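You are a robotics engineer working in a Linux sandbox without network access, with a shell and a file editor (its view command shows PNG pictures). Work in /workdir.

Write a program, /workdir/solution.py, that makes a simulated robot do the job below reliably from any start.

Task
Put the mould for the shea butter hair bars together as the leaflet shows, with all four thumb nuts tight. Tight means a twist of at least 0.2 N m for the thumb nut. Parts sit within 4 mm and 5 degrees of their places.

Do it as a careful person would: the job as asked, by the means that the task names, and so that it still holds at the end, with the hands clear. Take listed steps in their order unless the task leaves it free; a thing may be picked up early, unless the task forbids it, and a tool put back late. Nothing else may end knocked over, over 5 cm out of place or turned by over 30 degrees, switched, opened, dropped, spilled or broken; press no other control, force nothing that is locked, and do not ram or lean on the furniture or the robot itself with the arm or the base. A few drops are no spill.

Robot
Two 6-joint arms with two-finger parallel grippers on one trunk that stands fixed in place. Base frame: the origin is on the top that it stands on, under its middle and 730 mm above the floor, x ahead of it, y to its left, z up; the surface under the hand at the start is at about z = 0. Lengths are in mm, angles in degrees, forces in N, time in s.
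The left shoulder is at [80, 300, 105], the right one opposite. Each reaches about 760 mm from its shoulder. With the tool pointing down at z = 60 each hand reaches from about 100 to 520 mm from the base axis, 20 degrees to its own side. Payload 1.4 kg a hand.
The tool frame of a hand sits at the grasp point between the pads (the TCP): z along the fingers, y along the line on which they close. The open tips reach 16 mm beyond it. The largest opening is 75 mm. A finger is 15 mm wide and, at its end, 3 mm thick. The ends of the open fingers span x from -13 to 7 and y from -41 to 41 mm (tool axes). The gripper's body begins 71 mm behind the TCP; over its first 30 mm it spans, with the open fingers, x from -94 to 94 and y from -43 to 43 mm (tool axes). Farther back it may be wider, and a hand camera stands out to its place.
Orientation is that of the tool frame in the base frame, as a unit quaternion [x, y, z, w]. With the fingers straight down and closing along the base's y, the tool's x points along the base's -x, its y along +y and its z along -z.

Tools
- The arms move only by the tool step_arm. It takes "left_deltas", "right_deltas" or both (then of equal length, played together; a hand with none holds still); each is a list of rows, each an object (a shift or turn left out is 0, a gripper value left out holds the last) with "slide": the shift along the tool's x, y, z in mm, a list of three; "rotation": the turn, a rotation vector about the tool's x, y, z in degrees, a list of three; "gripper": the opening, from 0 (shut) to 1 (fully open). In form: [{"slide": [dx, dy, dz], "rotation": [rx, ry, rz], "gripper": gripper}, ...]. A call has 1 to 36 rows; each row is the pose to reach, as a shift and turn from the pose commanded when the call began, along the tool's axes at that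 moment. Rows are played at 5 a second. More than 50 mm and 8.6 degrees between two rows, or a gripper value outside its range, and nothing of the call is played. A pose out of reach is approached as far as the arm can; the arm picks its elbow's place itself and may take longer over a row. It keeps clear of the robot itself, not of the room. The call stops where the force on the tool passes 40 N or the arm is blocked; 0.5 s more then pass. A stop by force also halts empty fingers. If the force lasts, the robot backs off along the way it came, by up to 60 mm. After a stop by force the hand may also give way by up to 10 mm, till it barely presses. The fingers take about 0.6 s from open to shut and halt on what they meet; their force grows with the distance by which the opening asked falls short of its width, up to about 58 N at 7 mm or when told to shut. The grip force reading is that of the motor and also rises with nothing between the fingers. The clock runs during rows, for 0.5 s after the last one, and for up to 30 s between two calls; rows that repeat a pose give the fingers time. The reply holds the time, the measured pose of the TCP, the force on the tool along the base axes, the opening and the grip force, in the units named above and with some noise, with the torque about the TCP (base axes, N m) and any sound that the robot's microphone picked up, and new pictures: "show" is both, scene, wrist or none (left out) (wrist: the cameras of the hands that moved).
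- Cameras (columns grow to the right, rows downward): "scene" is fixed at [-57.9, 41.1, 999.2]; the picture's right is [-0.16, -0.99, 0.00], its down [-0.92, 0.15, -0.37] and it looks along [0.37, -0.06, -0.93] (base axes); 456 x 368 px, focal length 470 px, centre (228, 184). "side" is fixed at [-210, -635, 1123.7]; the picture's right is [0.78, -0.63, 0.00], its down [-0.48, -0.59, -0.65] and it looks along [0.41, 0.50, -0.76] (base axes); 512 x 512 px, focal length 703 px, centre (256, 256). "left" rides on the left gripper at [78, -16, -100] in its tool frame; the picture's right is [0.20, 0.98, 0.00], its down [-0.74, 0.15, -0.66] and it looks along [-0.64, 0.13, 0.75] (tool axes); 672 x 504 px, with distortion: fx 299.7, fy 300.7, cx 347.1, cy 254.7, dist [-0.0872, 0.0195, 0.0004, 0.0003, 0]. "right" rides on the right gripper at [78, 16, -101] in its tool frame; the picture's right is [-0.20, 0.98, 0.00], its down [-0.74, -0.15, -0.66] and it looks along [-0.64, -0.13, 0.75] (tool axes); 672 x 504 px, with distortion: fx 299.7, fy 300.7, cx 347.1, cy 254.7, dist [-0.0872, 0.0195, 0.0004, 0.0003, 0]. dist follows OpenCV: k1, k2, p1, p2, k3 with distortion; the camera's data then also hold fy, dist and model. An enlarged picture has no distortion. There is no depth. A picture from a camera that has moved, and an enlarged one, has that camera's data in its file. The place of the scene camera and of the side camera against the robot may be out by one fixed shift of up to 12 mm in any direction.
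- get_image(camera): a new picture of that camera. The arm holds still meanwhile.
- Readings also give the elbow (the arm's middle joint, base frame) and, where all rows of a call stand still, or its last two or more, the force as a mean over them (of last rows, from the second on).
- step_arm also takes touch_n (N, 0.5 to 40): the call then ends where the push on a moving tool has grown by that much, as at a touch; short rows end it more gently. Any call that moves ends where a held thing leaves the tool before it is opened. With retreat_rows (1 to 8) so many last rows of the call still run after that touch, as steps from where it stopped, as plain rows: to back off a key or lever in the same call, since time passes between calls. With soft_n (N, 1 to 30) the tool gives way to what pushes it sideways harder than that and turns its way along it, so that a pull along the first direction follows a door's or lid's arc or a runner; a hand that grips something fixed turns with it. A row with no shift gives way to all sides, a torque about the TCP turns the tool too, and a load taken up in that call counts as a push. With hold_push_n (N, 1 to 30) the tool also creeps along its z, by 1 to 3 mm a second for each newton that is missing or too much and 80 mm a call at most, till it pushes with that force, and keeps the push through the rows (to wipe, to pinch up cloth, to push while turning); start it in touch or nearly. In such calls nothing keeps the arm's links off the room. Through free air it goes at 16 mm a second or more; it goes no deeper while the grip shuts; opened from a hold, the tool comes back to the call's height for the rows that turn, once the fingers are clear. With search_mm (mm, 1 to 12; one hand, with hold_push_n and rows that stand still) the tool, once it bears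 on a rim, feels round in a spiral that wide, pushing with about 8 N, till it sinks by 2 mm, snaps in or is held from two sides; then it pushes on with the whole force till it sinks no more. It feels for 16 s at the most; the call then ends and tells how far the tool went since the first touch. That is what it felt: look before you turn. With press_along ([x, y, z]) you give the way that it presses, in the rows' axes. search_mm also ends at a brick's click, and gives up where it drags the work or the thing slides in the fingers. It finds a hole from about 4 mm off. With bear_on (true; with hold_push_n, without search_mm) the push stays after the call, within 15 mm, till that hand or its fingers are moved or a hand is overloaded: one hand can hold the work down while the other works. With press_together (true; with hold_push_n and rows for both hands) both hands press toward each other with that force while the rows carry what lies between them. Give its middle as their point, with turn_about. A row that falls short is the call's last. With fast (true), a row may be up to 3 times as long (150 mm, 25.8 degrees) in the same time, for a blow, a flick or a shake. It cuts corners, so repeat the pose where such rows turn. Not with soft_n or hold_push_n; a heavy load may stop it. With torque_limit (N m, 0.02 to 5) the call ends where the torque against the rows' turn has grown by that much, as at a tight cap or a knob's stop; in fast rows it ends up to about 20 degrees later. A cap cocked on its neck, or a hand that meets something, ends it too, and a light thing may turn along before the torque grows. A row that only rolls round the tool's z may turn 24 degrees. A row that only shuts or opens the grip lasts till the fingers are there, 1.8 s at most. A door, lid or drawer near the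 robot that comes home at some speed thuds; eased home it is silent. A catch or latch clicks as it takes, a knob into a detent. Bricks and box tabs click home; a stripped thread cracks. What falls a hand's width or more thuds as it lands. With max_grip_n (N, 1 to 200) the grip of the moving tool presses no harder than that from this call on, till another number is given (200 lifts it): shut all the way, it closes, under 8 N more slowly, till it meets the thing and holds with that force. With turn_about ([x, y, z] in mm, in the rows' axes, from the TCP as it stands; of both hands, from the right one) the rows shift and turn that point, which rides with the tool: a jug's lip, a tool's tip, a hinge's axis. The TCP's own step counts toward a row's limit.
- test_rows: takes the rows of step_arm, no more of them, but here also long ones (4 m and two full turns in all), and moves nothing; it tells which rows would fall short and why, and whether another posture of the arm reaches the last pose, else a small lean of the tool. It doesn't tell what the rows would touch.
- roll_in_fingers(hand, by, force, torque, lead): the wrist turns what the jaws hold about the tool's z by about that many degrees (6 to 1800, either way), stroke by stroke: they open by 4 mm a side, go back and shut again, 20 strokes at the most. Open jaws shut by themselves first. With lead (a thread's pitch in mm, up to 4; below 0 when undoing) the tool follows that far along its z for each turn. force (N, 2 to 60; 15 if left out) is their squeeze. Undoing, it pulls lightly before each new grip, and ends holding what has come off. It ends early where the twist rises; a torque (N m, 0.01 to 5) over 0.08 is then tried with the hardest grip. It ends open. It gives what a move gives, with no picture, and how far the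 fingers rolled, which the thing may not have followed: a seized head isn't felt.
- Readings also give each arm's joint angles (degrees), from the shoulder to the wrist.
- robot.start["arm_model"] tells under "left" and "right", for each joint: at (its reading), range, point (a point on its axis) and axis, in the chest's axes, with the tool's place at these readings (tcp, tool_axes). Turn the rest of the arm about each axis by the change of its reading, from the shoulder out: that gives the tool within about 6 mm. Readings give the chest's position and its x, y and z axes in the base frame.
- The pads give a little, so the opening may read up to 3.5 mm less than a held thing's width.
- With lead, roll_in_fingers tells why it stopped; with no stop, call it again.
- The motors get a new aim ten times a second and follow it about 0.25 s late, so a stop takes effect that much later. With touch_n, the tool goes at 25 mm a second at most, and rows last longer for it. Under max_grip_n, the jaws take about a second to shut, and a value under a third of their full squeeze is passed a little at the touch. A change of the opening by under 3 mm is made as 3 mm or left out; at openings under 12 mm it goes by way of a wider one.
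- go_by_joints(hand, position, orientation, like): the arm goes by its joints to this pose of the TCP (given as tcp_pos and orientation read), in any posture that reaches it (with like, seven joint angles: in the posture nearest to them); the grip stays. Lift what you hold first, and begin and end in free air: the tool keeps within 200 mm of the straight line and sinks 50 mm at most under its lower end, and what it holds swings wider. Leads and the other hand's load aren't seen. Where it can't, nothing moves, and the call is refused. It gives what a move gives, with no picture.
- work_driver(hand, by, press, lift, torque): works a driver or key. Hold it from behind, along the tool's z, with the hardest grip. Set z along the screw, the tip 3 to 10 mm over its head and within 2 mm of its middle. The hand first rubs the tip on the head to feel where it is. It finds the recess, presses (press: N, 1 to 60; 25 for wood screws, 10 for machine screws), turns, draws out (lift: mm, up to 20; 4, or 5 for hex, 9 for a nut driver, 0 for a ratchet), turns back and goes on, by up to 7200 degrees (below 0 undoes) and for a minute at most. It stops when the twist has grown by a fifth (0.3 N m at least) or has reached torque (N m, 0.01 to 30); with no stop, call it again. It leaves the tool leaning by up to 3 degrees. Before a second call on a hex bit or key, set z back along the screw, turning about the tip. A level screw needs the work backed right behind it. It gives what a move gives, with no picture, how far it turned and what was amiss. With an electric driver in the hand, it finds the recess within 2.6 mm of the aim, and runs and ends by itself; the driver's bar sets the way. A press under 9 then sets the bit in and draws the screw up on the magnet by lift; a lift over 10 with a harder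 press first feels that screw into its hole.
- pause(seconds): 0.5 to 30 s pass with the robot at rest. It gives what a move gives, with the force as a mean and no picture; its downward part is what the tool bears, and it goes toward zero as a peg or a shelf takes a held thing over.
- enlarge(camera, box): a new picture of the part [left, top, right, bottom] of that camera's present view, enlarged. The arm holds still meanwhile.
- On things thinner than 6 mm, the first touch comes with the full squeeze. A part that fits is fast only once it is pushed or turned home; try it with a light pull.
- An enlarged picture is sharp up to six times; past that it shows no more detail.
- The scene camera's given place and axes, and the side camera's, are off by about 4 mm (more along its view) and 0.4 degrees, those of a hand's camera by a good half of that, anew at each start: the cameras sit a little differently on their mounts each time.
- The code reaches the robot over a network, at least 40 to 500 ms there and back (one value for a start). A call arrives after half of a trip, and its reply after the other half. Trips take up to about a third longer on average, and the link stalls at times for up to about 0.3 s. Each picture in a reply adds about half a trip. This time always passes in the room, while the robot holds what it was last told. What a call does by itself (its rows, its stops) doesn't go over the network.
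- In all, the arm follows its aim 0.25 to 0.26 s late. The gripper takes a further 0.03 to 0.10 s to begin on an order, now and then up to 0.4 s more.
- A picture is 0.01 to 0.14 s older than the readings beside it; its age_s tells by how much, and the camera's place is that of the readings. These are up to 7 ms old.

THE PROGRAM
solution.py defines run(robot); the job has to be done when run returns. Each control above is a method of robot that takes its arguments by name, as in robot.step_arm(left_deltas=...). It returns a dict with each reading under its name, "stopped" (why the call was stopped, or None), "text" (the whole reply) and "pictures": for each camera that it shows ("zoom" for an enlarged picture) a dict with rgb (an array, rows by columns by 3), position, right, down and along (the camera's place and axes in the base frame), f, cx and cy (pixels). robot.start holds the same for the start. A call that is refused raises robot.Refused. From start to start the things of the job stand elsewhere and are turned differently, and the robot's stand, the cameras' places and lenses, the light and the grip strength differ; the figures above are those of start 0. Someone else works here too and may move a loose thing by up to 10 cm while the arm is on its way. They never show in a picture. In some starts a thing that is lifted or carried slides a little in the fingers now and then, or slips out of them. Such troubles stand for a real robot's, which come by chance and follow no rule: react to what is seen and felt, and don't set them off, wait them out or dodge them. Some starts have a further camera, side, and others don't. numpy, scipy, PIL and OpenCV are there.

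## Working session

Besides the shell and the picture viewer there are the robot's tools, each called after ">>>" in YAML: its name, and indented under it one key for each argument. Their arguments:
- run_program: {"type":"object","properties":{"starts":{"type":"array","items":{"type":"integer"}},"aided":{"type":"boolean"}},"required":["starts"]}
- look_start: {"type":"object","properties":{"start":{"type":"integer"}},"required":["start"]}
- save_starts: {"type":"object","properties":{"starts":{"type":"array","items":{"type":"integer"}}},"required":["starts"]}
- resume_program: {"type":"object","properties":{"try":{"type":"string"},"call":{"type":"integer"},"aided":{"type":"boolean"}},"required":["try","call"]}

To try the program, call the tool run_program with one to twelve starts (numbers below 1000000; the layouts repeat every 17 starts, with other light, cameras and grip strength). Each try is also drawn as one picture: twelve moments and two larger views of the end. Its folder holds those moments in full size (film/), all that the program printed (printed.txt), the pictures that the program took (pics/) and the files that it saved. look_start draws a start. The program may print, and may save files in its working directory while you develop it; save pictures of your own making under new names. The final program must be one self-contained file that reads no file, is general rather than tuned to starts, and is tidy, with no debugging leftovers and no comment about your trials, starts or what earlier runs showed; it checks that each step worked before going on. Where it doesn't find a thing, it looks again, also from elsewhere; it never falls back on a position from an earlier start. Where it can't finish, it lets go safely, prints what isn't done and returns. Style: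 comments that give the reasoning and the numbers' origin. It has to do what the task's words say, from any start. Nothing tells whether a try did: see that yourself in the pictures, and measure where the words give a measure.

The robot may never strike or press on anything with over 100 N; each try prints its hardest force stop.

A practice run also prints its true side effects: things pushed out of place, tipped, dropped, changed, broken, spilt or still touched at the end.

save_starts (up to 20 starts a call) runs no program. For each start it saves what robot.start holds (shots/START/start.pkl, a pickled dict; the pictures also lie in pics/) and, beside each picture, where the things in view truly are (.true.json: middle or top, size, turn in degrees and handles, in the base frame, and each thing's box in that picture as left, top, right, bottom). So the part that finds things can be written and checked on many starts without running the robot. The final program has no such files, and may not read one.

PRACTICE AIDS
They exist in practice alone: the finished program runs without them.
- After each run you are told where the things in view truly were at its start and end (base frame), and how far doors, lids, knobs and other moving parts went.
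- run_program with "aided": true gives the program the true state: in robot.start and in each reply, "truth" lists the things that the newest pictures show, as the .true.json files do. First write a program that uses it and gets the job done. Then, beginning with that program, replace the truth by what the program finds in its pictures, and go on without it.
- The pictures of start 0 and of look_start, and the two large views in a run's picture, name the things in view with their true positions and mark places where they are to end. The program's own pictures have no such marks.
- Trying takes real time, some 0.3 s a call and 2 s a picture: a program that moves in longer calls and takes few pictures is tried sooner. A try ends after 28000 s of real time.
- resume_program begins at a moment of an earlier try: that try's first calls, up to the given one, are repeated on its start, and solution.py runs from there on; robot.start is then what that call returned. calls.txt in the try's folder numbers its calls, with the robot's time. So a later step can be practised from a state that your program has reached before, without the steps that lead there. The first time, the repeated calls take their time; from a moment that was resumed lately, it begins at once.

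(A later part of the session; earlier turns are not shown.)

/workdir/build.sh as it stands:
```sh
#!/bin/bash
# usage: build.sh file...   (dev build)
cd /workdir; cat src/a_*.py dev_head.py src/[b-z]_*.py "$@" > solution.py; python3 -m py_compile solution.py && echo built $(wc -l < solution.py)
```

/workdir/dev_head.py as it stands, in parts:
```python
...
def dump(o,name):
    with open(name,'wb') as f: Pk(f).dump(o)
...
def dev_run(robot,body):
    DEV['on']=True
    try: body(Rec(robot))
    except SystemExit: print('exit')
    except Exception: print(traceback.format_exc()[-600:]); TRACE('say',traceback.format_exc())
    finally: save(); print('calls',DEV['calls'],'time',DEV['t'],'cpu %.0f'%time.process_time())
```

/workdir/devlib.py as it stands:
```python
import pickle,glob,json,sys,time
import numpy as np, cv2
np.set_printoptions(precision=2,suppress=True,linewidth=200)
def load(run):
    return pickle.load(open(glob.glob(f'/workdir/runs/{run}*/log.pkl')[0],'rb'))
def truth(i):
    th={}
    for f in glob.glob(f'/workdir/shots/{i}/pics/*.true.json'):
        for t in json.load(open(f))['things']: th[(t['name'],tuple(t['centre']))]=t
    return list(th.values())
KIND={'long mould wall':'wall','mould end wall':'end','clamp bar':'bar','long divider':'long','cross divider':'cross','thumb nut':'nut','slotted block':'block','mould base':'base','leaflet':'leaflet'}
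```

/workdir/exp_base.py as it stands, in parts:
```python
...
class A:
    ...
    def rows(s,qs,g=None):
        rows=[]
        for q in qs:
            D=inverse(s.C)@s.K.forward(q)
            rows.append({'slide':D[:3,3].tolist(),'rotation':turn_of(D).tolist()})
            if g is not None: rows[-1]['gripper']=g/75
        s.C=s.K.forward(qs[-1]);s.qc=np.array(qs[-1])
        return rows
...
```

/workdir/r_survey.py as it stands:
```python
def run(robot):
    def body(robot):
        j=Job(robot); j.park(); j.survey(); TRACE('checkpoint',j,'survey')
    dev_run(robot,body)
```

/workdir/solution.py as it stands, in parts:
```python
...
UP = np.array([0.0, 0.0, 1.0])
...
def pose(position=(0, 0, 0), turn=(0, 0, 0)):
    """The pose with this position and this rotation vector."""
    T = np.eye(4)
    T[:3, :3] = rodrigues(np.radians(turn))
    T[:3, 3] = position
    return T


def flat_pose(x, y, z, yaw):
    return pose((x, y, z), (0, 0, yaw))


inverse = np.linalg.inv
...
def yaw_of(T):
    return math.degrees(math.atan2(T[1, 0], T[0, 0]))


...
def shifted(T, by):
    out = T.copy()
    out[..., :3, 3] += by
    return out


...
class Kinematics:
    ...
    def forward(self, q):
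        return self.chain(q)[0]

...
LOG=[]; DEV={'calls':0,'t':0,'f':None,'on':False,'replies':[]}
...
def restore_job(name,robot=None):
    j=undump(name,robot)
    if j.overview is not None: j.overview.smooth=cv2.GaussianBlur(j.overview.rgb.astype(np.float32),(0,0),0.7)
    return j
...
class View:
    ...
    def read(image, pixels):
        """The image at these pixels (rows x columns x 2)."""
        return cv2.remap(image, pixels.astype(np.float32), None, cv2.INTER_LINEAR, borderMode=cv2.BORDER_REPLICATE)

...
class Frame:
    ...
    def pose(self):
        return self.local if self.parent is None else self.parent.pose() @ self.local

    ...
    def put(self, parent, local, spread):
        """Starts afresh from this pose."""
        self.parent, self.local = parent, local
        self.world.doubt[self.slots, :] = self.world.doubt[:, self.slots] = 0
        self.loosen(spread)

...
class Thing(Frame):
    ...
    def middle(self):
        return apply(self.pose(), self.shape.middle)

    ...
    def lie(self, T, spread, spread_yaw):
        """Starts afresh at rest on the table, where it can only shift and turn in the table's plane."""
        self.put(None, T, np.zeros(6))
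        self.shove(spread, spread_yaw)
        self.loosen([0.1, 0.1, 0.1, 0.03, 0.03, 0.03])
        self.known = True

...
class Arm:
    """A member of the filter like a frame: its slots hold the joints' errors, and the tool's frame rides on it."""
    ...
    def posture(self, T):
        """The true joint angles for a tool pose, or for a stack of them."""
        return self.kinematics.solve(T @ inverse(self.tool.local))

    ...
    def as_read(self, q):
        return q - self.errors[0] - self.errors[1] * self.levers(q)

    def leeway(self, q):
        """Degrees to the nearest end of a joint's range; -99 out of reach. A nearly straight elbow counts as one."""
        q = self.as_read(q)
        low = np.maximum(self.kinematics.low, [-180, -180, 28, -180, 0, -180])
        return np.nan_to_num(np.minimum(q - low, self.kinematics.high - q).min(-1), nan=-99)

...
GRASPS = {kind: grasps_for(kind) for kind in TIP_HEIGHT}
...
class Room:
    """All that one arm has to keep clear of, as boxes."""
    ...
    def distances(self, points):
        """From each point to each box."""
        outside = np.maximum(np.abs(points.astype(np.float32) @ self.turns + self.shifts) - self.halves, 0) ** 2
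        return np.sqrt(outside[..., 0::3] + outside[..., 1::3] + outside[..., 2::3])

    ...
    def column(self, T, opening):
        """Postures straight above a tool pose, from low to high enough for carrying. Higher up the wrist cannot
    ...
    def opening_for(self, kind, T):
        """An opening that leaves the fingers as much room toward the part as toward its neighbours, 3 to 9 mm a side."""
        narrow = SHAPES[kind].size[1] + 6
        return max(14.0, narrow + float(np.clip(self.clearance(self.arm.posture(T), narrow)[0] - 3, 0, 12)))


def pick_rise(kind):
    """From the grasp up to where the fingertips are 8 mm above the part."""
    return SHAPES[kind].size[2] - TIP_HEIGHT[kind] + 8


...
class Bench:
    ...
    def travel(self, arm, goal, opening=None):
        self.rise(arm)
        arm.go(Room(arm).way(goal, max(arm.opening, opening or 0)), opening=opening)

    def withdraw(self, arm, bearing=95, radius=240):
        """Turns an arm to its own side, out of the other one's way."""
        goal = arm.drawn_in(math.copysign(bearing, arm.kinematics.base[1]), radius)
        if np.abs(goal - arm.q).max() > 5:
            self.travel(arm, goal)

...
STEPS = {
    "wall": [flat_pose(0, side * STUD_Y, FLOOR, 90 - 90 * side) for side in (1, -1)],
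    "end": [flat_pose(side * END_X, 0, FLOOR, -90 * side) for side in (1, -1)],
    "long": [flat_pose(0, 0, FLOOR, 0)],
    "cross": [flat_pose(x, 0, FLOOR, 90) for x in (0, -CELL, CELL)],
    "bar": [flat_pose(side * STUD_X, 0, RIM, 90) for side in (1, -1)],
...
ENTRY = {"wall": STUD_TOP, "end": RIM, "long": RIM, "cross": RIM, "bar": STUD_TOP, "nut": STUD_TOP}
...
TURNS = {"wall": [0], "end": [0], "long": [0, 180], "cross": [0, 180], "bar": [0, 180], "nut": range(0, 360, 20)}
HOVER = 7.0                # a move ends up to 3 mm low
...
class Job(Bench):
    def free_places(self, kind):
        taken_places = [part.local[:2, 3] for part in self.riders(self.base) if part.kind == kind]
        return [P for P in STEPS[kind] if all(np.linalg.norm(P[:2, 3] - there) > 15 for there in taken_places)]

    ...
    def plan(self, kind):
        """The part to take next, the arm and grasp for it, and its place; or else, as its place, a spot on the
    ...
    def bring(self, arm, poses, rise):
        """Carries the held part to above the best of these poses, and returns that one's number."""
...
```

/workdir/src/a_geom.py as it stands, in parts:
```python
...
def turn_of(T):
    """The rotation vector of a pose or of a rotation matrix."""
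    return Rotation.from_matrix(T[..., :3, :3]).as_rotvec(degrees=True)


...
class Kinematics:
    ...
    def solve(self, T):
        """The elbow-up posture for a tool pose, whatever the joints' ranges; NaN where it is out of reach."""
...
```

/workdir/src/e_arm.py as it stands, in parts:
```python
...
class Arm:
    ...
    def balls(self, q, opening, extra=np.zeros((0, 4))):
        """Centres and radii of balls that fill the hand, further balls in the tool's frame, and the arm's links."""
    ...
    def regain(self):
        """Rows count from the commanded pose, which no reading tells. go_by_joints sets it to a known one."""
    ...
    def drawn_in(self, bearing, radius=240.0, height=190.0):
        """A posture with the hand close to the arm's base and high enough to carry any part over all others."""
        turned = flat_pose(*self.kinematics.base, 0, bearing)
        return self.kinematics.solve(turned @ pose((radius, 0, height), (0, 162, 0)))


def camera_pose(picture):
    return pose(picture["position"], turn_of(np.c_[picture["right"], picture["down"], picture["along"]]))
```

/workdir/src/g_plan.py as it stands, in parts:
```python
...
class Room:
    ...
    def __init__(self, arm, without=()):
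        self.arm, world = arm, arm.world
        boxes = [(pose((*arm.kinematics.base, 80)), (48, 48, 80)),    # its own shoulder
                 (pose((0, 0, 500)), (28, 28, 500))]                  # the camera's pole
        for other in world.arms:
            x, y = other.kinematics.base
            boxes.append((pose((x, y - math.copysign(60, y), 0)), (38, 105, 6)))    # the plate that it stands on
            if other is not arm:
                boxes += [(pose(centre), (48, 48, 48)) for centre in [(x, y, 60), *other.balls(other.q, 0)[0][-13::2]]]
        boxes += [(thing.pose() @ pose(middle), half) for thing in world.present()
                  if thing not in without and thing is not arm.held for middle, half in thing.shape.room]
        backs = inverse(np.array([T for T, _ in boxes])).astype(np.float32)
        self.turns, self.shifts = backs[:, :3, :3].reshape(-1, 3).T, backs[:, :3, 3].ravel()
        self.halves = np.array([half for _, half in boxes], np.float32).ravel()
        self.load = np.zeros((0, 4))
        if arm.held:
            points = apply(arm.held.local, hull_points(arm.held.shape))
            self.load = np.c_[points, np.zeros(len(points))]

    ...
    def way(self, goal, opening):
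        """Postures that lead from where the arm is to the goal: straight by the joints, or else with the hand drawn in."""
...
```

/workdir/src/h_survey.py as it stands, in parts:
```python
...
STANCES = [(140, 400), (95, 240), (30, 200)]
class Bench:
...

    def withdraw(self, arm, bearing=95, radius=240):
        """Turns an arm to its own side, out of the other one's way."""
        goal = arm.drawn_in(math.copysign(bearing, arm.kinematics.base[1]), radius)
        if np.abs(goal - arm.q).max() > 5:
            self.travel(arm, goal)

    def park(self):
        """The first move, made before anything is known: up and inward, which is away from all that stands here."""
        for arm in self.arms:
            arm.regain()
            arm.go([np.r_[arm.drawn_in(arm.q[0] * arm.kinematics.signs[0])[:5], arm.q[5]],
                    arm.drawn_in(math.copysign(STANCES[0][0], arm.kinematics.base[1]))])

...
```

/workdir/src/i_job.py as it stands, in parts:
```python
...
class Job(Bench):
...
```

>>> run_program:
  starts: [0,1,2,3,4,5,6,7,8]

```text
start 0: the program ran to its end; ended at 27 s after 10 calls; force stops 0; side effects: none; picture: runs/008_start0/film.png
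truly, at the start (base frame, mm): long mould wall middle [338.0, 268.0, 23.0], turned 92.0 degrees; mould end wall middle [361.0, -300.0, 28.0], turned -114.0 degrees; clamp bar middle [133.0, -36.0, 7.0], turned 103.0 degrees; long mould wall middle [398.0, 288.0, 23.0], turned 88.0 degrees; mould end wall middle [394.0, -314.0, 28.0], turned -114.0 degrees; clamp bar middle [192.0, 126.0, 7.0], turned -89.0 degrees; long divider middle [427.0, -329.0, 27.0], turned -114.0 degrees; cross divider middle [262.0, -256.0, 35.0], turned -114.0 degrees; cross divider middle [295.0, -271.0, 35.0], turned -114.0 degrees; cross divider middle [328.0, -285.0, 35.0], turned -114.0 degrees; thumb nut middle [92.0, 75.0, 8.0], turned -82.0 degrees; thumb nut middle [225.0, 357.0, 8.0], turned 3.0 degrees; thumb nut middle [450.0, 322.0, 8.0], turned -56.0 degrees; thumb nut middle [244.0, 305.0, 8.0], turned 145.0 degrees; slotted block middle [345.0, -293.0, 8.0], turned -24.0 degrees; small hair roller middle [385.0, -531.0, 31.0], turned -180.0 degrees
truly, at the end (base frame, mm): long mould wall middle [338.0, 268.0, 23.0], turned 92.0 degrees; mould end wall middle [361.0, -300.0, 28.0], turned -114.0 degrees; clamp bar middle [133.0, -36.0, 7.0], turned 103.0 degrees; long mould wall middle [398.0, 288.0, 23.0], turned 88.0 degrees; mould end wall middle [394.0, -314.0, 28.0], turned -114.0 degrees; clamp bar middle [192.0, 126.0, 7.0], turned -89.0 degrees; long divider middle [427.0, -329.0, 27.0], turned -114.0 degrees; cross divider middle [262.0, -256.0, 35.0], turned -114.0 degrees; cross divider middle [295.0, -271.0, 35.0], turned -114.0 degrees; cross divider middle [328.0, -285.0, 35.0], turned -114.0 degrees; thumb nut middle [92.0, 75.0, 8.0], turned -82.0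 degrees; thumb nut middle [225.0, 357.0, 8.0], turned 3.0 degrees; thumb nut middle [450.0, 322.0, 8.0], turned -56.0 degrees; thumb nut middle [244.0, 305.0, 8.0], turned 145.0 degrees
calls 10 time 24.8 cpu 9

start 1: the program ran to its end; ended at 25 s after 10 calls; force stops 0; side effects: none; picture: runs/008_start1/film.png
truly, at the start (base frame, mm): long mould wall middle [503.0, 545.0, 23.0], turned 175.0 degrees; mould end wall middle [251.0, -97.0, 28.0], turned -99.0 degrees; clamp bar middle [132.0, 143.0, 7.0], turned 160.0 degrees; long mould wall middle [436.0, 286.0, 23.0], turned 97.0 degrees; mould end wall middle [287.0, -103.0, 28.0], turned -99.0 degrees; clamp bar middle [242.0, 380.0, 7.0], turned 37.0 degrees; long divider middle [322.0, -109.0, 27.0], turned -99.0 degrees; cross divider middle [144.0, -80.0, 35.0], turned -99.0 degrees; cross divider middle [180.0, -86.0, 35.0], turned -99.0 degrees; cross divider middle [216.0, -92.0, 35.0], turned -99.0 degrees; thumb nut middle [437.0, 481.0, 8.0], turned 97.0 degrees; thumb nut middle [141.0, 529.0, 8.0], turned -178.0 degrees; thumb nut middle [280.0, 618.0, 8.0], turned -147.0 degrees; thumb nut middle [176.0, 237.0, 8.0], turned 81.0 degrees; small hair roller middle [385.0, -331.0, 31.0], turned -180.0 degrees; large hair roller middle [319.0, -331.0, 31.0], turned -180.0 degrees
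truly, at the end (base frame, mm): long mould wall middle [503.0, 545.0, 23.0], turned 175.0 degrees; mould end wall middle [251.0, -97.0, 28.0], turned -99.0 degrees; clamp bar middle [132.0, 143.0, 7.0], turned 160.0 degrees; long mould wall middle [436.0, 286.0, 23.0], turned 97.0 degrees; mould end wall middle [287.0, -103.0, 28.0], turned -99.0 degrees; clamp bar middle [242.0, 380.0, 7.0], turned 37.0 degrees; long divider middle [322.0, -109.0, 27.0], turned -99.0 degrees; cross divider middle [144.0, -80.0, 35.0], turned -99.0 degrees; cross divider middle [180.0, -86.0, 35.0], turned -99.0 degrees; cross divider middle [216.0, -92.0, 35.0], turned -99.0 degrees; thumb nut middle [437.0, 481.0, 8.0], turned 97.0 degrees; thumb nut middle [141.0, 529.0, 8.0], turned -178.0 degrees; thumb nut middle [280.0, 618.0, 8.0], turned -147.0 degrees; thumb nut middle [176.0, 237.0, 8.0], turned 81.0 degrees
calls 10 time 23.9 cpu 10

start 2: the program ran to its end; ended at 26 s after 10 calls; force stops 0; side effects: none; picture: runs/008_start2/film.png
truly, at the start (base frame, mm): long mould wall middle [446.0, 715.0, 23.0], turned 81.0 degrees; mould end wall middle [257.0, 99.0, 28.0], turned -92.0 degrees; clamp bar middle [192.0, 757.0, 7.0], turned 161.0 degrees; long mould wall middle [185.0, 592.0, 23.0], turned -1.0 degrees; mould end wall middle [293.0, 98.0, 28.0], turned -92.0 degrees; clamp bar middle [141.0, 522.0, 7.0], turned 165.0 degrees; long divider middle [329.0, 97.0, 27.0], turned -92.0 degrees; cross divider middle [149.0, 102.0, 35.0], turned -92.0 degrees; cross divider middle [185.0, 101.0, 35.0], turned -92.0 degrees; cross divider middle [221.0, 100.0, 35.0], turned -92.0 degrees; thumb nut middle [185.0, 391.0, 8.0], turned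 -126.0 degrees; thumb nut middle [16.0, 736.0, 8.0], turned -3.0 degrees; thumb nut middle [374.0, 693.0, 8.0], turned 116.0 degrees; thumb nut middle [296.0, 812.0, 8.0], turned -65.0 degrees; medium hair roller middle [385.0, -267.0, 31.0], turned -180.0 degrees; small hair roller middle [385.0, -335.0, 31.0], turned -180.0 degrees
truly, at the end (base frame, mm): long mould wall middle [446.0, 715.0, 23.0], turned 81.0 degrees; mould end wall middle [257.0, 99.0, 28.0], turned -92.0 degrees; clamp bar middle [192.0, 757.0, 7.0], turned 161.0 degrees; long mould wall middle [185.0, 592.0, 23.0], turned -1.0 degrees; mould end wall middle [293.0, 98.0, 28.0], turned -92.0 degrees; clamp bar middle [141.0, 522.0, 7.0], turned 165.0 degrees; long divider middle [329.0, 97.0, 27.0], turned -92.0 degrees; cross divider middle [149.0, 102.0, 35.0], turned -92.0 degrees; cross divider middle [185.0, 101.0, 35.0], turned -92.0 degrees; cross divider middle [221.0, 100.0, 35.0], turned -92.0 degrees; thumb nut middle [185.0, 391.0, 8.0], turned -126.0 degrees; thumb nut middle [16.0, 736.0, 8.0], turned -3.0 degrees; thumb nut middle [374.0, 693.0, 8.0], turned 116.0 degrees; thumb nut middle [296.0, 812.0, 8.0], turned -65.0 degrees
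calls 10 time 24.3 cpu 11

start 3: the program ran to its end; ended at 24 s after 10 calls; force stops 0; side effects: none; picture: runs/008_start3/film.png
truly, at the start (base frame, mm): long mould wall middle [399.0, 153.0, 23.0], turned -95.0 degrees; mould end wall middle [260.0, -358.0, 28.0], turned -85.0 degrees; clamp bar middle [121.0, -146.0, 7.0], turned 167.0 degrees; long mould wall middle [469.0, 149.0, 23.0], turned -84.0 degrees; mould end wall middle [296.0, -355.0, 28.0], turned -85.0 degrees; clamp bar middle [157.0, 83.0, 7.0], turned 81.0 degrees; long divider middle [332.0, -351.0, 27.0], turned -85.0 degrees; cross divider middle [152.0, -368.0, 35.0], turned -85.0 degrees; cross divider middle [188.0, -365.0, 35.0], turned -85.0 degrees; cross divider middle [224.0, -361.0, 35.0], turned -85.0 degrees; thumb nut middle [420.0, -39.0, 8.0], turned -169.0 degrees; thumb nut middle [260.0, 183.0, 8.0], turned -11.0 degrees; thumb nut middle [324.0, 128.0, 8.0], turned -89.0 degrees; thumb nut middle [265.0, 88.0, 8.0], turned 133.0 degrees; leaflet middle [584.0, -223.0, 133.0], turned -86.0 degrees; slotted block middle [242.0, -360.0, 8.0], turned 5.0 degrees
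truly, at the end (base frame, mm): long mould wall middle [399.0, 153.0, 23.0], turned -95.0 degrees; mould end wall middle [260.0, -358.0, 28.0], turned -85.0 degrees; clamp bar middle [121.0, -146.0, 7.0], turned 167.0 degrees; long mould wall middle [469.0, 149.0, 23.0], turned -84.0 degrees; mould end wall middle [296.0, -355.0, 28.0], turned -85.0 degrees; clamp bar middle [157.0, 83.0, 7.0], turned 81.0 degrees; long divider middle [332.0, -351.0, 27.0], turned -85.0 degrees; cross divider middle [152.0, -368.0, 35.0], turned -85.0 degrees; cross divider middle [188.0, -365.0, 35.0], turned -85.0 degrees; cross divider middle [224.0, -361.0, 35.0], turned -85.0 degrees; thumb nut middle [420.0, -39.0, 8.0], turned -169.0 degrees; thumb nut middle [260.0, 183.0, 8.0], turned -11.0 degrees; thumb nut middle [324.0, 128.0, 8.0], turned -89.0 degrees; thumb nut middle [265.0, 88.0, 8.0], turned 133.0 degrees
calls 10 time 23.3 cpu 9

start 4: the program ran to its end; ended at 41 s after 14 calls; force stops 0; side effects: none; picture: runs/008_start4/film.png
truly, at the start (base frame, mm): long mould wall middle [362.0, 452.0, 23.0], turned 81.0 degrees; mould end wall middle [279.0, -114.0, 28.0], turned -67.0 degrees; clamp bar middle [539.0, 485.0, 7.0], turned 79.0 degrees; long mould wall middle [431.0, 143.0, 23.0], turned -76.0 degrees; mould end wall middle [312.0, -99.0, 28.0], turned -67.0 degrees; clamp bar middle [296.0, 420.0, 7.0], turned -89.0 degrees; long divider middle [345.0, -85.0, 27.0], turned -67.0 degrees; cross divider middle [179.0, -156.0, 35.0], turned -67.0 degrees; cross divider middle [213.0, -142.0, 35.0], turned -67.0 degrees; cross divider middle [246.0, -128.0, 35.0], turned -67.0 degrees; thumb nut middle [165.0, 441.0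, 8.0], turned -130.0 degrees; thumb nut middle [67.0, 424.0, 8.0], turned -21.0 degrees; thumb nut middle [131.0, 184.0, 8.0], turned -83.0 degrees; thumb nut middle [26.0, 564.0, 8.0], turned -157.0 degrees; small hair roller middle [385.0, -331.0, 31.0], turned -180.0 degrees; large hair roller middle [319.0, -331.0, 31.0], turned -180.0 degrees
truly, at the end (base frame, mm): long mould wall middle [362.0, 452.0, 23.0], turned 81.0 degrees; mould end wall middle [279.0, -114.0, 28.0], turned -67.0 degrees; clamp bar middle [539.0, 485.0, 7.0], turned 79.0 degrees; long mould wall middle [431.0, 143.0, 23.0], turned -76.0 degrees; mould end wall middle [312.0, -99.0, 28.0], turned -67.0 degrees; clamp bar middle [296.0, 420.0, 7.0], turned -89.0 degrees; long divider middle [345.0, -85.0, 27.0], turned -67.0 degrees; cross divider middle [179.0, -156.0, 35.0], turned -67.0 degrees; cross divider middle [213.0, -142.0, 35.0], turned -67.0 degrees; cross divider middle [246.0, -128.0, 35.0], turned -67.0 degrees; thumb nut middle [165.0, 441.0, 8.0], turned -130.0 degrees; thumb nut middle [67.0, 424.0, 8.0], turned -21.0 degrees; thumb nut middle [131.0, 184.0, 8.0], turned -83.0 degrees; thumb nut middle [26.0, 564.0, 8.0], turned -157.0 degrees
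calls 14 time 25.0 cpu 12

start 5: the program ran to its end; ended at 25 s after 10 calls; force stops 0; side effects: none; picture: runs/008_start5/film.png
truly, at the start (base frame, mm): long mould wall middle [316.0, 227.0, 23.0], turned -82.0 degrees; mould end wall middle [307.0, -281.0, 28.0], turned -66.0 degrees; clamp bar middle [156.0, 408.0, 7.0], turned -15.0 degrees; long mould wall middle [413.0, 242.0, 23.0], turned 99.0 degrees; mould end wall middle [340.0, -267.0, 28.0], turned -66.0 degrees; clamp bar middle [444.0, 48.0, 7.0], turned 72.0 degrees; long divider middle [373.0, -252.0, 27.0], turned -66.0 degrees; cross divider middle [208.0, -324.0, 35.0], turned -66.0 degrees; cross divider middle [241.0, -310.0, 35.0], turned -66.0 degrees; cross divider middle [274.0, -295.0, 35.0], turned -66.0 degrees; thumb nut middle [252.0, 223.0, 8.0], turned -149.0 degrees; thumb nut middle [400.0, 445.0, 8.0], turned 96.0 degrees; thumb nut middle [529.0, 265.0, 8.0], turned 145.0 degrees; thumb nut middle [123.0, 216.0, 8.0], turned -127.0 degrees; slotted block middle [290.0, -288.0, 8.0], turned 24.0 degrees; small hair roller middle [385.0, -531.0, 31.0], turned -180.0 degrees
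truly, at the end (base frame, mm): long mould wall middle [316.0, 227.0, 23.0], turned -82.0 degrees; mould end wall middle [307.0, -281.0, 28.0], turned -66.0 degrees; clamp bar middle [156.0, 408.0, 7.0], turned -15.0 degrees; long mould wall middle [413.0, 242.0, 23.0], turned 99.0 degrees; mould end wall middle [340.0, -267.0, 28.0], turned -66.0 degrees; clamp bar middle [444.0, 48.0, 7.0], turned 72.0 degrees; long divider middle [373.0, -252.0, 27.0], turned -66.0 degrees; cross divider middle [208.0, -324.0, 35.0], turned -66.0 degrees; cross divider middle [241.0, -310.0, 35.0], turned -66.0 degrees; cross divider middle [274.0, -295.0, 35.0], turned -66.0 degrees; thumb nut middle [252.0, 223.0, 8.0], turned -149.0 degrees; thumb nut middle [400.0, 445.0, 8.0], turned 96.0 degrees; thumb nut middle [529.0, 265.0, 8.0], turned 145.0 degrees; thumb nut middle [123.0, 216.0, 8.0], turned -127.0 degrees
calls 10 time 24.0 cpu 8

start 6: the program ran to its end; ended at 26 s after 10 calls; force stops 0; side effects: none; picture: runs/008_start6/film.png
truly, at the start (base frame, mm): long mould wall middle [401.0, 394.0, 23.0], turned 2.0 degrees; mould end wall middle [260.0, -315.0, 28.0], turned -82.0 degrees; clamp bar middle [384.0, 293.0, 7.0], turned 5.0 degrees; long mould wall middle [108.0, -11.0, 23.0], turned 82.0 degrees; mould end wall middle [296.0, -310.0, 28.0], turned -82.0 degrees; clamp bar middle [418.0, 175.0, 7.0], turned 97.0 degrees; long divider middle [331.0, -305.0, 27.0], turned -82.0 degrees; cross divider middle [153.0, -329.0, 35.0], turned -82.0 degrees; cross divider middle [189.0, -324.0, 35.0], turned -82.0 degrees; cross divider middle [224.0, -319.0, 35.0], turned -82.0 degrees; thumb nut middle [124.0, 200.0,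 8.0], turned 157.0 degrees; thumb nut middle [314.0, 206.0, 8.0], turned -114.0 degrees; thumb nut middle [233.0, 156.0, 8.0], turned -163.0 degrees; thumb nut middle [232.0, 355.0, 8.0], turned 41.0 degrees; slotted block middle [242.0, -317.0, 8.0], turned 8.0 degrees; small hair roller middle [385.0, -531.0, 31.0], turned -180.0 degrees
truly, at the end (base frame, mm): long mould wall middle [401.0, 394.0, 23.0], turned 2.0 degrees; mould end wall middle [260.0, -315.0, 28.0], turned -82.0 degrees; clamp bar middle [384.0, 293.0, 7.0], turned 5.0 degrees; long mould wall middle [108.0, -11.0, 23.0], turned 82.0 degrees; mould end wall middle [296.0, -310.0, 28.0], turned -82.0 degrees; clamp bar middle [418.0, 175.0, 7.0], turned 97.0 degrees; long divider middle [331.0, -305.0, 27.0], turned -82.0 degrees; cross divider middle [153.0, -329.0, 35.0], turned -82.0 degrees; cross divider middle [189.0, -324.0, 35.0], turned -82.0 degrees; cross divider middle [224.0, -319.0, 35.0], turned -82.0 degrees; thumb nut middle [124.0, 200.0, 8.0], turned 157.0 degrees; thumb nut middle [314.0, 206.0, 8.0], turned -114.0 degrees; thumb nut middle [233.0, 156.0, 8.0], turned -163.0 degrees; thumb nut middle [232.0, 355.0, 8.0], turned 41.0 degrees
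calls 10 time 24.5 cpu 11

start 7: the program ran to its end; ended at 28 s after 10 calls; force stops 0; side effects: none; picture: runs/008_start7/film.png
truly, at the start (base frame, mm): long mould wall middle [351.0, 190.0, 23.0], turned -96.0 degrees; mould end wall middle [341.0, -318.0, 28.0], turned -88.0 degrees; clamp bar middle [78.0, 128.0, 7.0], turned -121.0 degrees; long mould wall middle [401.0, 195.0, 23.0], turned 90.0 degrees; mould end wall middle [377.0, -316.0, 28.0], turned -88.0 degrees; clamp bar middle [190.0, 277.0, 7.0], turned -106.0 degrees; long divider middle [413.0, -315.0, 27.0], turned -88.0 degrees; cross divider middle [233.0, -322.0, 35.0], turned -88.0 degrees; cross divider middle [269.0, -320.0, 35.0], turned -88.0 degrees; cross divider middle [305.0, -319.0, 35.0], turned -88.0 degrees; thumb nut middle [502.0, 112.0, 8.0], turned 90.0 degrees; thumb nut middle [232.0, 118.0, 8.0], turned -175.0 degrees; thumb nut middle [144.0, -142.0, 8.0], turned 21.0 degrees; thumb nut middle [484.0, 197.0, 8.0], turned 144.0 degrees; slotted block middle [323.0, -318.0, 8.0], turned 2.0 degrees; leaflet middle [581.0, -137.0, 133.0], turned -87.0 degrees
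truly, at the end (base frame, mm): long mould wall middle [351.0, 190.0, 23.0], turned -96.0 degrees; mould end wall middle [341.0, -318.0, 28.0], turned -88.0 degrees; clamp bar middle [78.0, 128.0, 7.0], turned -121.0 degrees; long mould wall middle [401.0, 195.0, 23.0], turned 90.0 degrees; mould end wall middle [377.0, -316.0, 28.0], turned -88.0 degrees; clamp bar middle [190.0, 277.0, 7.0], turned -106.0 degrees; long divider middle [413.0, -315.0, 27.0], turned -88.0 degrees; cross divider middle [233.0, -322.0, 35.0], turned -88.0 degrees; cross divider middle [269.0, -320.0, 35.0], turned -88.0 degrees; cross divider middle [305.0, -319.0, 35.0], turned -88.0 degrees; thumb nut middle [502.0, 112.0, 8.0], turned 90.0 degrees; thumb nut middle [232.0, 118.0, 8.0], turned -175.0 degrees; thumb nut middle [144.0, -142.0, 8.0], turned 21.0 degrees; thumb nut middle [484.0, 197.0, 8.0], turned 144.0 degrees
calls 10 time 25.5 cpu 10

start 8: the program ran to its end; ended at 22 s after 10 calls; force stops 0; side effects: none; picture: runs/008_start8/film.png
truly, at the start (base frame, mm): long mould wall middle [354.0, 129.0, 23.0], turned -95.0 degrees; mould end wall middle [303.0, -425.0, 28.0], turned -104.0 degrees; clamp bar middle [283.0, 83.0, 7.0], turned 84.0 degrees; long mould wall middle [403.0, 193.0, 23.0], turned 91.0 degrees; mould end wall middle [338.0, -433.0, 28.0], turned -104.0 degrees; clamp bar middle [134.0, 106.0, 7.0], turned -20.0 degrees; long divider middle [373.0, -442.0, 27.0], turned -104.0 degrees; cross divider middle [199.0, -399.0, 35.0], turned -104.0 degrees; cross divider middle [234.0, -408.0, 35.0], turned -104.0 degrees; cross divider middle [268.0, -416.0, 35.0], turned -104.0 degrees; thumb nut middle [189.0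, 7.0, 8.0], turned 100.0 degrees; thumb nut middle [519.0, 208.0, 8.0], turned 4.0 degrees; thumb nut middle [343.0, 291.0, 8.0], turned 62.0 degrees; thumb nut middle [134.0, 31.0, 8.0], turned 120.0 degrees; medium hair roller middle [253.0, -631.0, 31.0], turned -180.0 degrees; slotted block middle [286.0, -420.0, 8.0], turned -14.0 degrees
truly, at the end (base frame, mm): long mould wall middle [354.0, 129.0, 23.0], turned -95.0 degrees; mould end wall middle [303.0, -425.0, 28.0], turned -104.0 degrees; clamp bar middle [283.0, 83.0, 7.0], turned 84.0 degrees; long mould wall middle [403.0, 193.0, 23.0], turned 91.0 degrees; mould end wall middle [338.0, -433.0, 28.0], turned -104.0 degrees; clamp bar middle [134.0, 106.0, 7.0], turned -20.0 degrees; long divider middle [373.0, -442.0, 27.0], turned -104.0 degrees; cross divider middle [199.0, -399.0, 35.0], turned -104.0 degrees; cross divider middle [234.0, -408.0, 35.0], turned -104.0 degrees; cross divider middle [268.0, -416.0, 35.0], turned -104.0 degrees; thumb nut middle [189.0, 7.0, 8.0], turned 100.0 degrees; thumb nut middle [519.0, 208.0, 8.0], turned 4.0 degrees; thumb nut middle [343.0, 291.0, 8.0], turned 62.0 degrees; thumb nut middle [134.0, 31.0, 8.0], turned 120.0 degrees
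calls 10 time 22.1 cpu 9
```

```bash
cd /workdir && cat > t11.py <<'EOF'
# offline planning check: moves are teleports
from devlib import *
exec(open('solution.py').read())
def tele(arm,q): arm.q=np.array(q); arm.flange=arm.kinematics.forward(arm.q)
def go(self,postures,step=0,opening=None,free=True):
    tele(self,postures[-1]); self.opening=self.opening if opening is None else opening
Arm.go=go; Arm.regain=lambda s:None
for d in sorted(glob.glob('runs/%s_*'%sys.argv[1]),key=lambda d:int(d.split('start')[1])):
    i=int(d.split('start')[1])
    if len(sys.argv)>2 and str(i) not in sys.argv[2:]: continue
    j=restore_job(sorted(glob.glob(d+'/ck*.pkl'))[0]); t0=time.time(); out=[]
    for kind in STEPS:
        n=0
        while j.free_places(kind) and n<12:
            n+=1; LOG.clear()
            try:
                part,arm,G,place,spot=j.plan(kind); cost=[x for x in LOG if x[0]=='say'][-1][1].split()[4]
                j.withdraw(j.arms[arm is j.arms[0]]); T=part.pose()@G; op=Room(arm,[part]).opening_for(kind,T)
                j.travel(arm,Room(arm).column(T,op)[-1],op); tele(arm,arm.posture(shifted(T,16*UP))); arm.opening=part.shape.size[1]
                part.put(arm.tool,inverse(G),np.ones(6)); arm.held=part
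                lean=round(math.degrees(math.asin(G[2,0])))
                if spot is None:
                    opts=[place@flat_pose(0,0,0,y) for y in TURNS[kind]]; P=opts[j.bring(arm,[j.base.pose()@P for P in opts],ENTRY[kind]-place[2,3]+HOVER)]
                    part.put(j.base,P,np.ones(6))
                else: j.bring(arm,[spot],20); part.lie(spot,1,1)
                arm.held=None
                out.append('%s%s%s:%s%s'%(kind[0],arm.name[0].upper(),'>' if spot is not None else '',cost,'/%d'%lean if lean else ''))
            except Trouble as e:
                out.append('!%s: %s'%(kind,e)); 
                for a in j.arms: a.held=None
                for p,P in zip([p for p in j.parts if p.kind==kind and p.parent is not j.base],j.free_places(kind)): p.put(j.base,P,np.ones(6))
    print(i,j.base.middle()[:2].round(),round(yaw_of(j.base.pose())),sum(l.known for l in j.leaflets),'%.0fs'%(time.time()-t0),' '.join(out))
EOF
python3 t11.py 008
```

```text
0 [303. -22.] 90 1 2s wL:1.3/-10 wL:3.2/-20 eR:7.5/-40 eR:3.7/-10 lR:2.2 cR:3.1/-10 cR:3.2/-10 cR:3.6/-10 bR:3.3 bL:3.4/-10 nL:2.8 nL:3.2 nR:3.8 nL>:14.2 nL>:8.8 nL:12.3
1 [299. 187.] 91 1 1s wL:1.1 wL:3.8/-20 eL:1.8/-10 eR:3.4/-20 lR:6.9/-30 cR:9.0/-40 !cross: no hand can bring the cross to its place bL:2.9 bL:3.1 nL:2.6 nL:3.7 nL:3.8 nL:4.0
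2 [285. 368.] 90 2 1s wL:0.6 wL:6.2/-30 eL:0.4 !end: no hand can bring the end to its place lL:1.4 cL:2.6/-10 cL:2.6/-10 cL:2.7/-10 bL:3.0 bL:4.6 nL:3.0 nL:4.0 nL:4.7 !nut: no hand can bring the nut to its place
3 [ 300. -115.] 90 1 2s wL:4.3/-20 wL:6.4/-20 eR:0.2 eR:0.8 lR:1.4 cR:2.9/-10 cR:3.2 !cross: no hand can bring the cross to its place bR:2.9 bL:3.9/-10 nL:3.5 nL:5.4 nL>:7.6 nR:4.4 nR:2.7
4 [298. 184.] 90 1 1s wL:0.7/10 wL:1.4 eL:2.2/-10 eR:3.3/-20 lR:7.0/-30 cR:4.8/30 !cross: no hand can bring the cross to its place bL:3.0 !bar: no hand can bring the bar to its place nL:2.7 nL:2.8 nL:3.1 nL:4.9
5 [289. -15.] 90 1 1s wL:1.5/-10 wL:2.0/-10 eL:12.7/-40 eR:0.5 lR:1.8 cR:2.9/-10 cR:3.3/30 cR:3.4/-10 !bar: the left arm has no room to rise there nL:2.7 nL:3.7 nL:8.3 !nut: no hand can bring the nut to its place
6 [299.  -9.] 90 1 1s wL:2.5/-10 wL:7.6/-40 eR:0.4 eR:2.8/-20 lR:1.8 cR:3.0/-10 !cross: the right arm has no room to rise there bL:3.5 bL:5.7/20 nL:2.8 nL:3.3 nL:6.3 !nut: no hand can bring the nut to its place
7 [307. -78.] 90 1 3s wL:2.3/-10 wL:3.7/-20 eR:6.5/10 eR:1.5/-10 lR:2.0 cR:2.8/-10 cR:2.9/-10 cR:3.2/-10 bL:6.3/40 bL:13.3/30 nL:3.1 nR:2.9 nL>:8.8 !nut: no hand can bring the nut to its place
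8 [ 310. -127.] 90 1 2s wL:3.7/-20 wL:6.1/-30 eR:0.4 eR:1.0 lR:1.8 cR:2.7/-10 cR:2.8/-10 cR:3.0/-10 bR:4.0 bL:4.4/-10 nR:3.0 nR:3.3 nL:5.3 nL:7.1
```

```bash
cd /workdir && python3 - <<'EOF'
s=open('src/g_plan.py').read()
s=s.replace("""            if other is not arm:
                boxes += [(pose(centre), (48, 48, 48)) for centre in [(x, y, 60), *other.balls(other.q, 0)[0][-13::2]]]
""","""            if other is not arm:    # it always waits at its own side
                links = other.balls(other.aside(), 0)[0][-13::2]
                boxes += [(pose(centre), (48, 48, 48)) for centre in [(x, y, 60), *links]]
""")
open('src/g_plan.py','w').write(s)
s=open('src/e_arm.py').read()
s=s.replace("""(0, 162, 0)))
""","""(0, 162, 0)))

    def aside(self, bearing=95.0, radius=240.0):
        \"\"\"A posture on the arm's own side, out of the other one's way.\"\"\"
        return self.drawn_in(math.copysign(bearing, self.kinematics.base[1]), radius)
""")
open('src/e_arm.py','w').write(s)
s=open('src/h_survey.py').read()
s=s.replace('''    def withdraw(self, arm, bearing=95, radius=240):
        """Turns an arm to its own side, out of the other one's way."""
        goal = arm.drawn_in(math.copysign(bearing, arm.kinematics.base[1]), radius)
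''','''    def withdraw(self, arm, *stance):
        goal = arm.aside(*stance)
''').replace('''[:5], arm.q[5]],
                    arm.drawn_in(math.copysign(STANCES[0][0], arm.kinematics.base[1]))])''','''[:5], arm.q[5]], arm.aside(STANCES[0][0])])''')
open('src/h_survey.py','w').write(s)
EOF
./build.sh r_survey.py; python3 t11.py 008
```

```text
built 1780
0 [303. -22.] 90 1 1s wL:1.3/-10 wL:3.2/-20 eR:0.7 eR:2.8/-10 lR:2.2 cR:3.1/-10 cR:3.2/-10 cR:3.6/-10 bR:3.3 bL:3.4/-10 nL:2.8 nL:3.2 nR:3.8 nL>:9.6 nR:2.7
1 [299. 187.] 91 1 1s wL:1.1 wL:3.8/-20 eL:1.8/-10 eR:3.4/-20 lL:3.2/-10 cL:3.4/-10 cL:3.6/-10 cL:3.7/-10 bL:2.9 bL:3.2 nL:2.6 nL:3.7 nL:3.8 nL:4.0
2 [285. 368.] 90 2 1s wL:0.6 wL:6.2/-30 eL:0.4 !end: no hand can bring the end to its place lL:1.4 cL:2.6/-10 cL:2.6/-10 cL:2.7/-10 bL:3.0 bL:4.6 nL:3.0 nL:4.0 nL:4.7 !nut: no hand can bring the nut to its place
3 [ 300. -115.] 90 1 1s wL:4.3/-20 wL:6.4/-20 eR:0.2 eR:0.8 lR:1.4 cR:2.9/-10 cR:3.2 !cross: no hand can bring the cross to its place bR:2.9 bL:3.9/-10 nL:3.5 nR:4.0 nR:4.4 nL:5.4
4 [298. 184.] 90 1 1s wL:0.7/10 wL:1.4 eL:2.2/-10 eR:3.3/-20 lL:3.0/-10 cL:4.3/-10 cL:4.4/-10 cL:4.4/-10 bL:3.0 !bar: no hand can bring the bar to its place nL:2.7 nL:2.8 nL:3.1 nL:4.9
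5 [289. -15.] 90 1 1s wL:1.5/-10 wL:2.0/-10 eR:0.5 eR:2.3/-10 lR:1.8 cR:2.9/-10 cR:3.3/30 cR:3.4/-10 bL:4.6 bL:4.9/10 nL:2.7 nL:3.7 nL:8.3 !nut: no hand can bring the nut to its place
6 [299.  -9.] 90 1 1s wL:2.5/-10 wL:7.6/-40 eR:0.4 eR:2.8/-20 lR:1.8 cR:3.0/-10 !cross: the right arm has no room to rise there bL:3.5 bL:5.7/20 nL:2.7 nL:3.3 nL:6.3 !nut: no hand can bring the nut to its place
7 [307. -78.] 90 1 1s wL:2.3/-10 wL:3.7/-20 eR:0.5 eR:1.6/-10 lR:2.0 cR:2.8/-10 cR:2.9/-10 cR:3.2/-10 bL:3.5 bR:7.9 nR:2.6 nR:4.4 nL:4.4 nL:10.4
8 [ 310. -127.] 90 1 2s wL:3.7/-20 wR:4.6/-20 eR:0.4 eR:1.0 lR:1.8 cR:2.7/-10 cR:2.8/-10 cR:3.0/-10 bR:4.0 bL:4.4/-10 nR:3.0 nR:3.3 nL:5.3 nL:7.1
```

```bash
cd /workdir && cat > t12.py <<'EOF'
from devlib import *
exec(open('solution.py').read())
def show(i,kind,xy,ai,placei=None):
    j=restore_job(sorted(glob.glob(f'runs/008_start{i}/ck*.pkl'))[0]); arm=j.arms[ai]
    part=min([p for p in j.parts if p.kind==kind],key=lambda p:np.linalg.norm(p.middle()[:2]-xy)); T=part.pose(); rise=pick_rise(kind)
    if placei is not None: T=j.base.pose()@STEPS[kind][placei]; rise=ENTRY[kind]+7-STEPS[kind][placei][2,3]
    print('==',i,kind,T[:3,3],yaw_of(T),'r',np.linalg.norm(T[:2,3]-arm.kinematics.base), 'leaflet',j.leaflets[0].pose()[:3,3])
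    room=Room(arm,[part]); rows=[]
    for G in GRASPS[kind][0]:
        if abs(G[0,3])>25 and kind!='nut': continue
        q=arm.posture(np.array([T@G,shifted(T@G,rise*UP)])); l=arm.leeway(q).min()
        if l>-12:
            c,r=arm.balls(q[0],part.shape.size[1]+6); d=room.distances(c)-r[:,None]; d[-13:,0]=999; k=np.unravel_index(np.argmin(d),d.shape)
            rows.append((min(l,d.min()),'yaw %4.0f lean %3.0f off %3.0f leeway %5.1f clear %5.1f ball %d box %d q %s'%(yaw_of(G),math.degrees(math.asin(G[2,0])),G[0,3],l,d.min(),k[0],k[1],arm.as_read(q[1]).round())))
    for r in sorted(rows,key=lambda r:-r[0])[:5]: print(r[1])
show(2,'end',(257,99),0); show(2,'end',(257,99),0,0); show(2,'end',(257,99),0,1); show(2,'end',(257,99),1)
show(3,'cross',(152,-368),1); show(6,'cross',(153,-329),1); show(6,'cross',(189,-324),1); show(4,'bar',(539,485),0); show(5,'nut',(529,265),0); show(5,'nut',(123,216),0); show(6,'nut',(124,200),0)
EOF
python3 t12.py
```

```text
== 2 end [273.4  86.1   5. ] -92.00488308714992 r 302.33694394359 leaflet [545.  335.5 131.2]
yaw  180 lean -20 off  -6 leeway  37.2 clear  18.5 ball 39 box 14 q [ 42.   0. 115.  51.  75. -48.]
yaw  180 lean -10 off  -3 leeway  30.3 clear  18.3 ball 39 box 14 q [ 47.   7. 108.  58.  83. -45.]
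yaw  180 lean -30 off  -8 leeway  43.7 clear  18.2 ball 55 box 26 q [ 37.  -5. 122.  44.  66. -51.]
yaw  180 lean  -0 off  -1 leeway  23.1 clear  18.1 ball 39 box 14 q [ 51.  14. 101.  65.  91. -41.]
yaw  180 lean -40 off -11 leeway  42.4 clear  17.6 ball 59 box 26 q [ 31.  -9. 128.  38.  56. -54.]
== 2 end [285.8 451.9  13. ] -0.44152558193162383 r 272.03646916120823 leaflet [545.  335.5 131.2]
yaw  180 lean -20 off  -6 leeway  30.8 clear  27.9 ball 31 box 19 q [-37.  -8. 115.  57.  78. -35.]
yaw  180 lean -10 off  -3 leeway  23.2 clear  27.2 ball 24 box 18 q [-33.  -0. 107.  65.  85. -33.]
yaw  180 lean -30 off  -8 leeway  38.2 clear  18.5 ball 31 box 19 q [-41. -16. 123.  50.  71. -38.]
yaw  180 lean  -0 off  -1 leeway  15.4 clear  16.2 ball 28 box 18 q [-29.   8.  99.  73.  90. -30.]
yaw  180 lean -40 off -11 leeway  34.3 clear   9.1 ball 31 box 19 q [-47. -22. 130.  42.  62. -40.]
== 2 end [284.5 283.3  13. ] 179.55847441806836 r 225.14694629579017 leaflet [545.  335.5 131.2]
yaw   -0 lean -20 off   6 leeway  31.6 clear  27.9 ball 67 box 17 q [  5. -21. 124.  56.  91.   4.]
yaw   -0 lean -10 off   3 leeway  23.9 clear  27.2 ball 60 box 16 q [  4. -11. 116.  64.  91.   4.]
yaw   -0 lean -30 off   8 leeway  31.0 clear  18.5 ball 67 box 17 q [  6. -31. 133.  49.  93.   4.]
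yaw   -0 lean  -0 off   1 leeway  16.0 clear  16.2 ball 64 box 16 q [  4.  -1. 109.  72.  90.   3.]
yaw   -0 lean -40 off  11 leeway  22.5 clear   9.0 ball 67 box 17 q [  7. -42. 141.  41.  94.   5.]
== 2 end [273.4  86.1   5. ] -92.00488308714992 r 440.96405965335964 leaflet [545.  335.5 131.2]
yaw   -0 lean -20 off   6 leeway  34.4 clear  18.5 ball 3 box 14 q [ 60.  29.  80.  54.  81. -27.]
yaw   -0 lean -10 off   3 leeway  19.1 clear  18.4 ball 3 box 14 q [ 62.  39.  63.  69.  86. -26.]
yaw   -0 lean -30 off   8 leeway  49.0 clear  18.2 ball 19 box 26 q [ 58.  20.  94.  39.  76. -27.]
yaw   -0 lean -40 off  11 leeway  63.7 clear  17.6 ball 23 box 26 q [ 55.  14. 107.  24.  70. -26.]
yaw   -0 lean  -0 off   1 leeway   0.3 clear  18.1 ball 0 box 14 q [ 64.  53.  39.  88.  91. -24.]
== 3 cross [ 152.4 -363.1    5. ] -84.42764232893431 r 111.92662635648902 leaflet [ 566.5 -217.2  131.2]
yaw  180 lean  10 off   2 leeway  10.9 clear   8.4 ball 84 box 0 q [-54. -20. 131.  77.  85.  30.]
yaw  180 lean  20 off   5 leeway   8.1 clear  19.0 ball 84 box 0 q [-58. -10. 128.  80.  81.  25.]
yaw  180 lean  30 off   8 leeway   4.9 clear  23.7 ball 17 box 20 q [-61.  -1. 125.  83.  79.  20.]
yaw  180 lean  40 off  10 leeway   1.7 clear  23.7 ball 17 box 20 q [-63.   9. 123.  86.  77.  16.]
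yaw  180 lean  -0 off  -1 leeway  13.3 clear  -0.1 ball 86 box 0 q [-48. -29. 134.  75.  90.  36.]
== 6 cross [ 150.1 -317.5    5. ] -82.1367801429851 r 91.66065353039559 leaflet [584.3  13.6 131.2]
yaw  180 lean  30 off   8 leeway   5.0 clear  10.6 ball 84 box 0 q [-54.  -9. 133.  83.  76.  25.]
yaw  180 lean  40 off  10 leeway   3.2 clear  17.0 ball 84 box 0 q [-56.   1. 132.  85.  74.  20.]
yaw  180 lean  20 off   5 leeway   6.7 clear  -1.2 ball 80 box 0 q [-49. -19. 135.  81.  79.  31.]
yaw   -0 lean -20 off   6 leeway  -4.2 clear -15.2 ball 83 box 0 q [ -23.  -37.  136.   91.   73. -122.]
yaw  180 lean  10 off   2 leeway   8.0 clear -18.7 ball 80 box 0 q [-42. -29. 136.  80.  84.  39.]
== 6 cross [ 185.8 -312.9    5. ] -82.34158511862303 r 126.2921710523431 leaflet [584.3  13.6 131.2]
yaw  180 lean  30 off   8 leeway   7.6 clear  19.3 ball 80 box 0 q [-45.  -6. 130.  80.  72.  34.]
yaw  180 lean  20 off   5 leeway  10.0 clear   6.6 ball 80 box 0 q [-40. -15. 131.  78.  76.  41.]
yaw  180 lean  40 off  10 leeway   5.0 clear  23.8 ball 53 box 20 q [-48.   4. 128.  83.  69.  27.]
yaw  180 lean  10 off   2 leeway  11.9 clear  -0.7 ball 80 box 0 q [-33. -23. 133.  76.  82.  49.]
yaw   -0 lean -20 off   6 leeway   3.9 clear  -2.4 ball 79 box 0 q [ -15.  -29.  133.   84.   72. -114.]
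== 4 bar [535.3 488.9  -0.1] 78.57428431183995 r 511.57923635806964 leaflet [575.3 174.6 131.3]
yaw   -0 lean  10 off  16 leeway   0.1 clear  10.2 ball 74 box 12 q [ -16.   51.   54.   71.   99. -118.]
yaw   -0 lean  -0 off   1 leeway  -0.8 clear   6.6 ball 75 box 12 q [ -17.   56.   43.   82.   90. -119.]
yaw  180 lean -10 off -21 leeway  -1.8 clear   0.8 ball 86 box 12 q [-21.  64.  26.  85.  98.  57.]
yaw   -0 lean  -0 off  18 leeway  -2.7 clear  23.2 ball 75 box 12 q [ -19.   60.   34.   86.   90. -121.]
yaw  180 lean -20 off -24 leeway  18.7 clear  -4.1 ball 86 box 12 q [-18.  51.  49.  69. 107.  59.]
== 5 nut [512.6 270.7  -0. ] 1.3486847247558487e-11 r 453.53573985457905 leaflet [566.2 -13.9 131.2]
yaw -100 lean  -0 off  -0 leeway  14.2 clear  14.7 ball 86 box 12 q [-2. 46. 61. 74. 90. 78.]
yaw -120 lean  -0 off  -0 leeway  10.7 clear  30.9 ball 80 box 12 q [-1. 50. 53. 77. 90. 59.]
yaw -140 lean  -0 off  -0 leeway   7.1 clear  11.9 ball 80 box 12 q [ 0. 54. 45. 81. 90. 40.]
yaw -160 lean  -0 off  -0 leeway   4.0 clear   1.4 ball 80 box 12 q [ 2. 58. 38. 84. 90. 22.]
yaw  180 lean  -0 off  -1 leeway   2.3 clear  -7.4 ball 76 box 12 q [ 3. 60. 35. 86. 90.  3.]
== 5 nut [108.5 219.2   0. ] 2.4022482099696285e-11 r 94.23330858465435 leaflet [566.2 -13.9 131.2]
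yaw  180 lean  -0 off  -1 leeway  22.2 clear -14.0 ball 83 box 0 q [ 41. -33. 148.  66.  90.  41.]
yaw   60 lean  -0 off   0 leeway  22.1 clear -21.6 ball 84 box 0 q [ 77. -34. 148.  66.  90. -43.]
yaw -160 lean  -0 off  -0 leeway  20.1 clear -22.0 ball 83 box 0 q [ 36. -37. 149.  68.  90.  56.]
yaw -140 lean  -0 off  -0 leeway  17.3 clear -22.0 ball 79 box 0 q [ 33. -41. 150.  71.  90.  73.]
yaw   -0 lean  -0 off   1 leeway  13.5 clear -22.0 ball 72 box 0 q [ 86. -46. 152.  74.  90. -94.]
== 6 nut [122.4 211.1   0. ] 7.129480431019247e-11 r 108.39810355667817 leaflet [584.3  13.6 131.2]
yaw  180 lean  -0 off  -1 leeway  24.7 clear  -1.3 ball 87 box 0 q [ 40. -29. 146.  63.  90.  40.]
yaw   60 lean  -0 off   0 leeway  24.0 clear  -7.6 ball 84 box 0 q [ 72. -30. 146.  64.  90. -48.]
yaw   80 lean  -0 off   0 leeway  25.4 clear -20.1 ball 84 box 0 q [ 67. -28. 145.  63.  90. -33.]
yaw -160 lean  -0 off  -0 leeway  22.9 clear -21.1 ball 83 box 0 q [ 36. -32. 147.  65.  90.  56.]
yaw -140 lean  -0 off  -0 leeway  20.5 clear -22.0 ball 83 box 0 q [ 32. -36. 149.  67.  90.  72.]
```

```bash
cd /workdir && cat > r_exp5.py <<'EOF'
def run(robot):
    def body(robot):
        j=Job(robot); a=j.arms[0]; a.regain(); a.go([a.drawn_in(0)]); K=a.kinematics; rng=np.random.default_rng(1); out=[]
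        T0=K.forward(a.aim); n=0
        while n<260:
            b=rng.uniform(-70,70); 
            T=flat_pose(60,300,0,b)@pose((rng.uniform(75,150),0,rng.uniform(20,110)))@pose(turn=(0,0,rng.uniform(-180,180)))@pose(turn=(0,180+rng.uniform(-35,35),0))
            q=K.solve(T)
            if not a.leeway(q)>3: continue
            c,r=a.balls(q,75); d=np.linalg.norm(np.c_[c[:-13,:2]-K.base,np.maximum(c[:-13,2]-110,0)],axis=1)-r[:-13]
            if not 15<d.min()<70: continue
            n+=1
            qs=np.linspace(a.aim,q,9)[1:]; steps=inverse(T0)@K.forward(qs)
            try: t=robot.robot.test_rows(left_deltas=[{'slide':s[:3,3].tolist(),'rotation':turn_of(s).tolist(),'gripper':0.4} for s in steps])['text']
            except robot.Refused as e: t='REF '+str(e)
            out.append((q,t))
        pickle.dump(out,open('self.pkl','wb'))
    dev_run(robot,body)
EOF
./build.sh r_exp5.py
```

```text
built 1794
```

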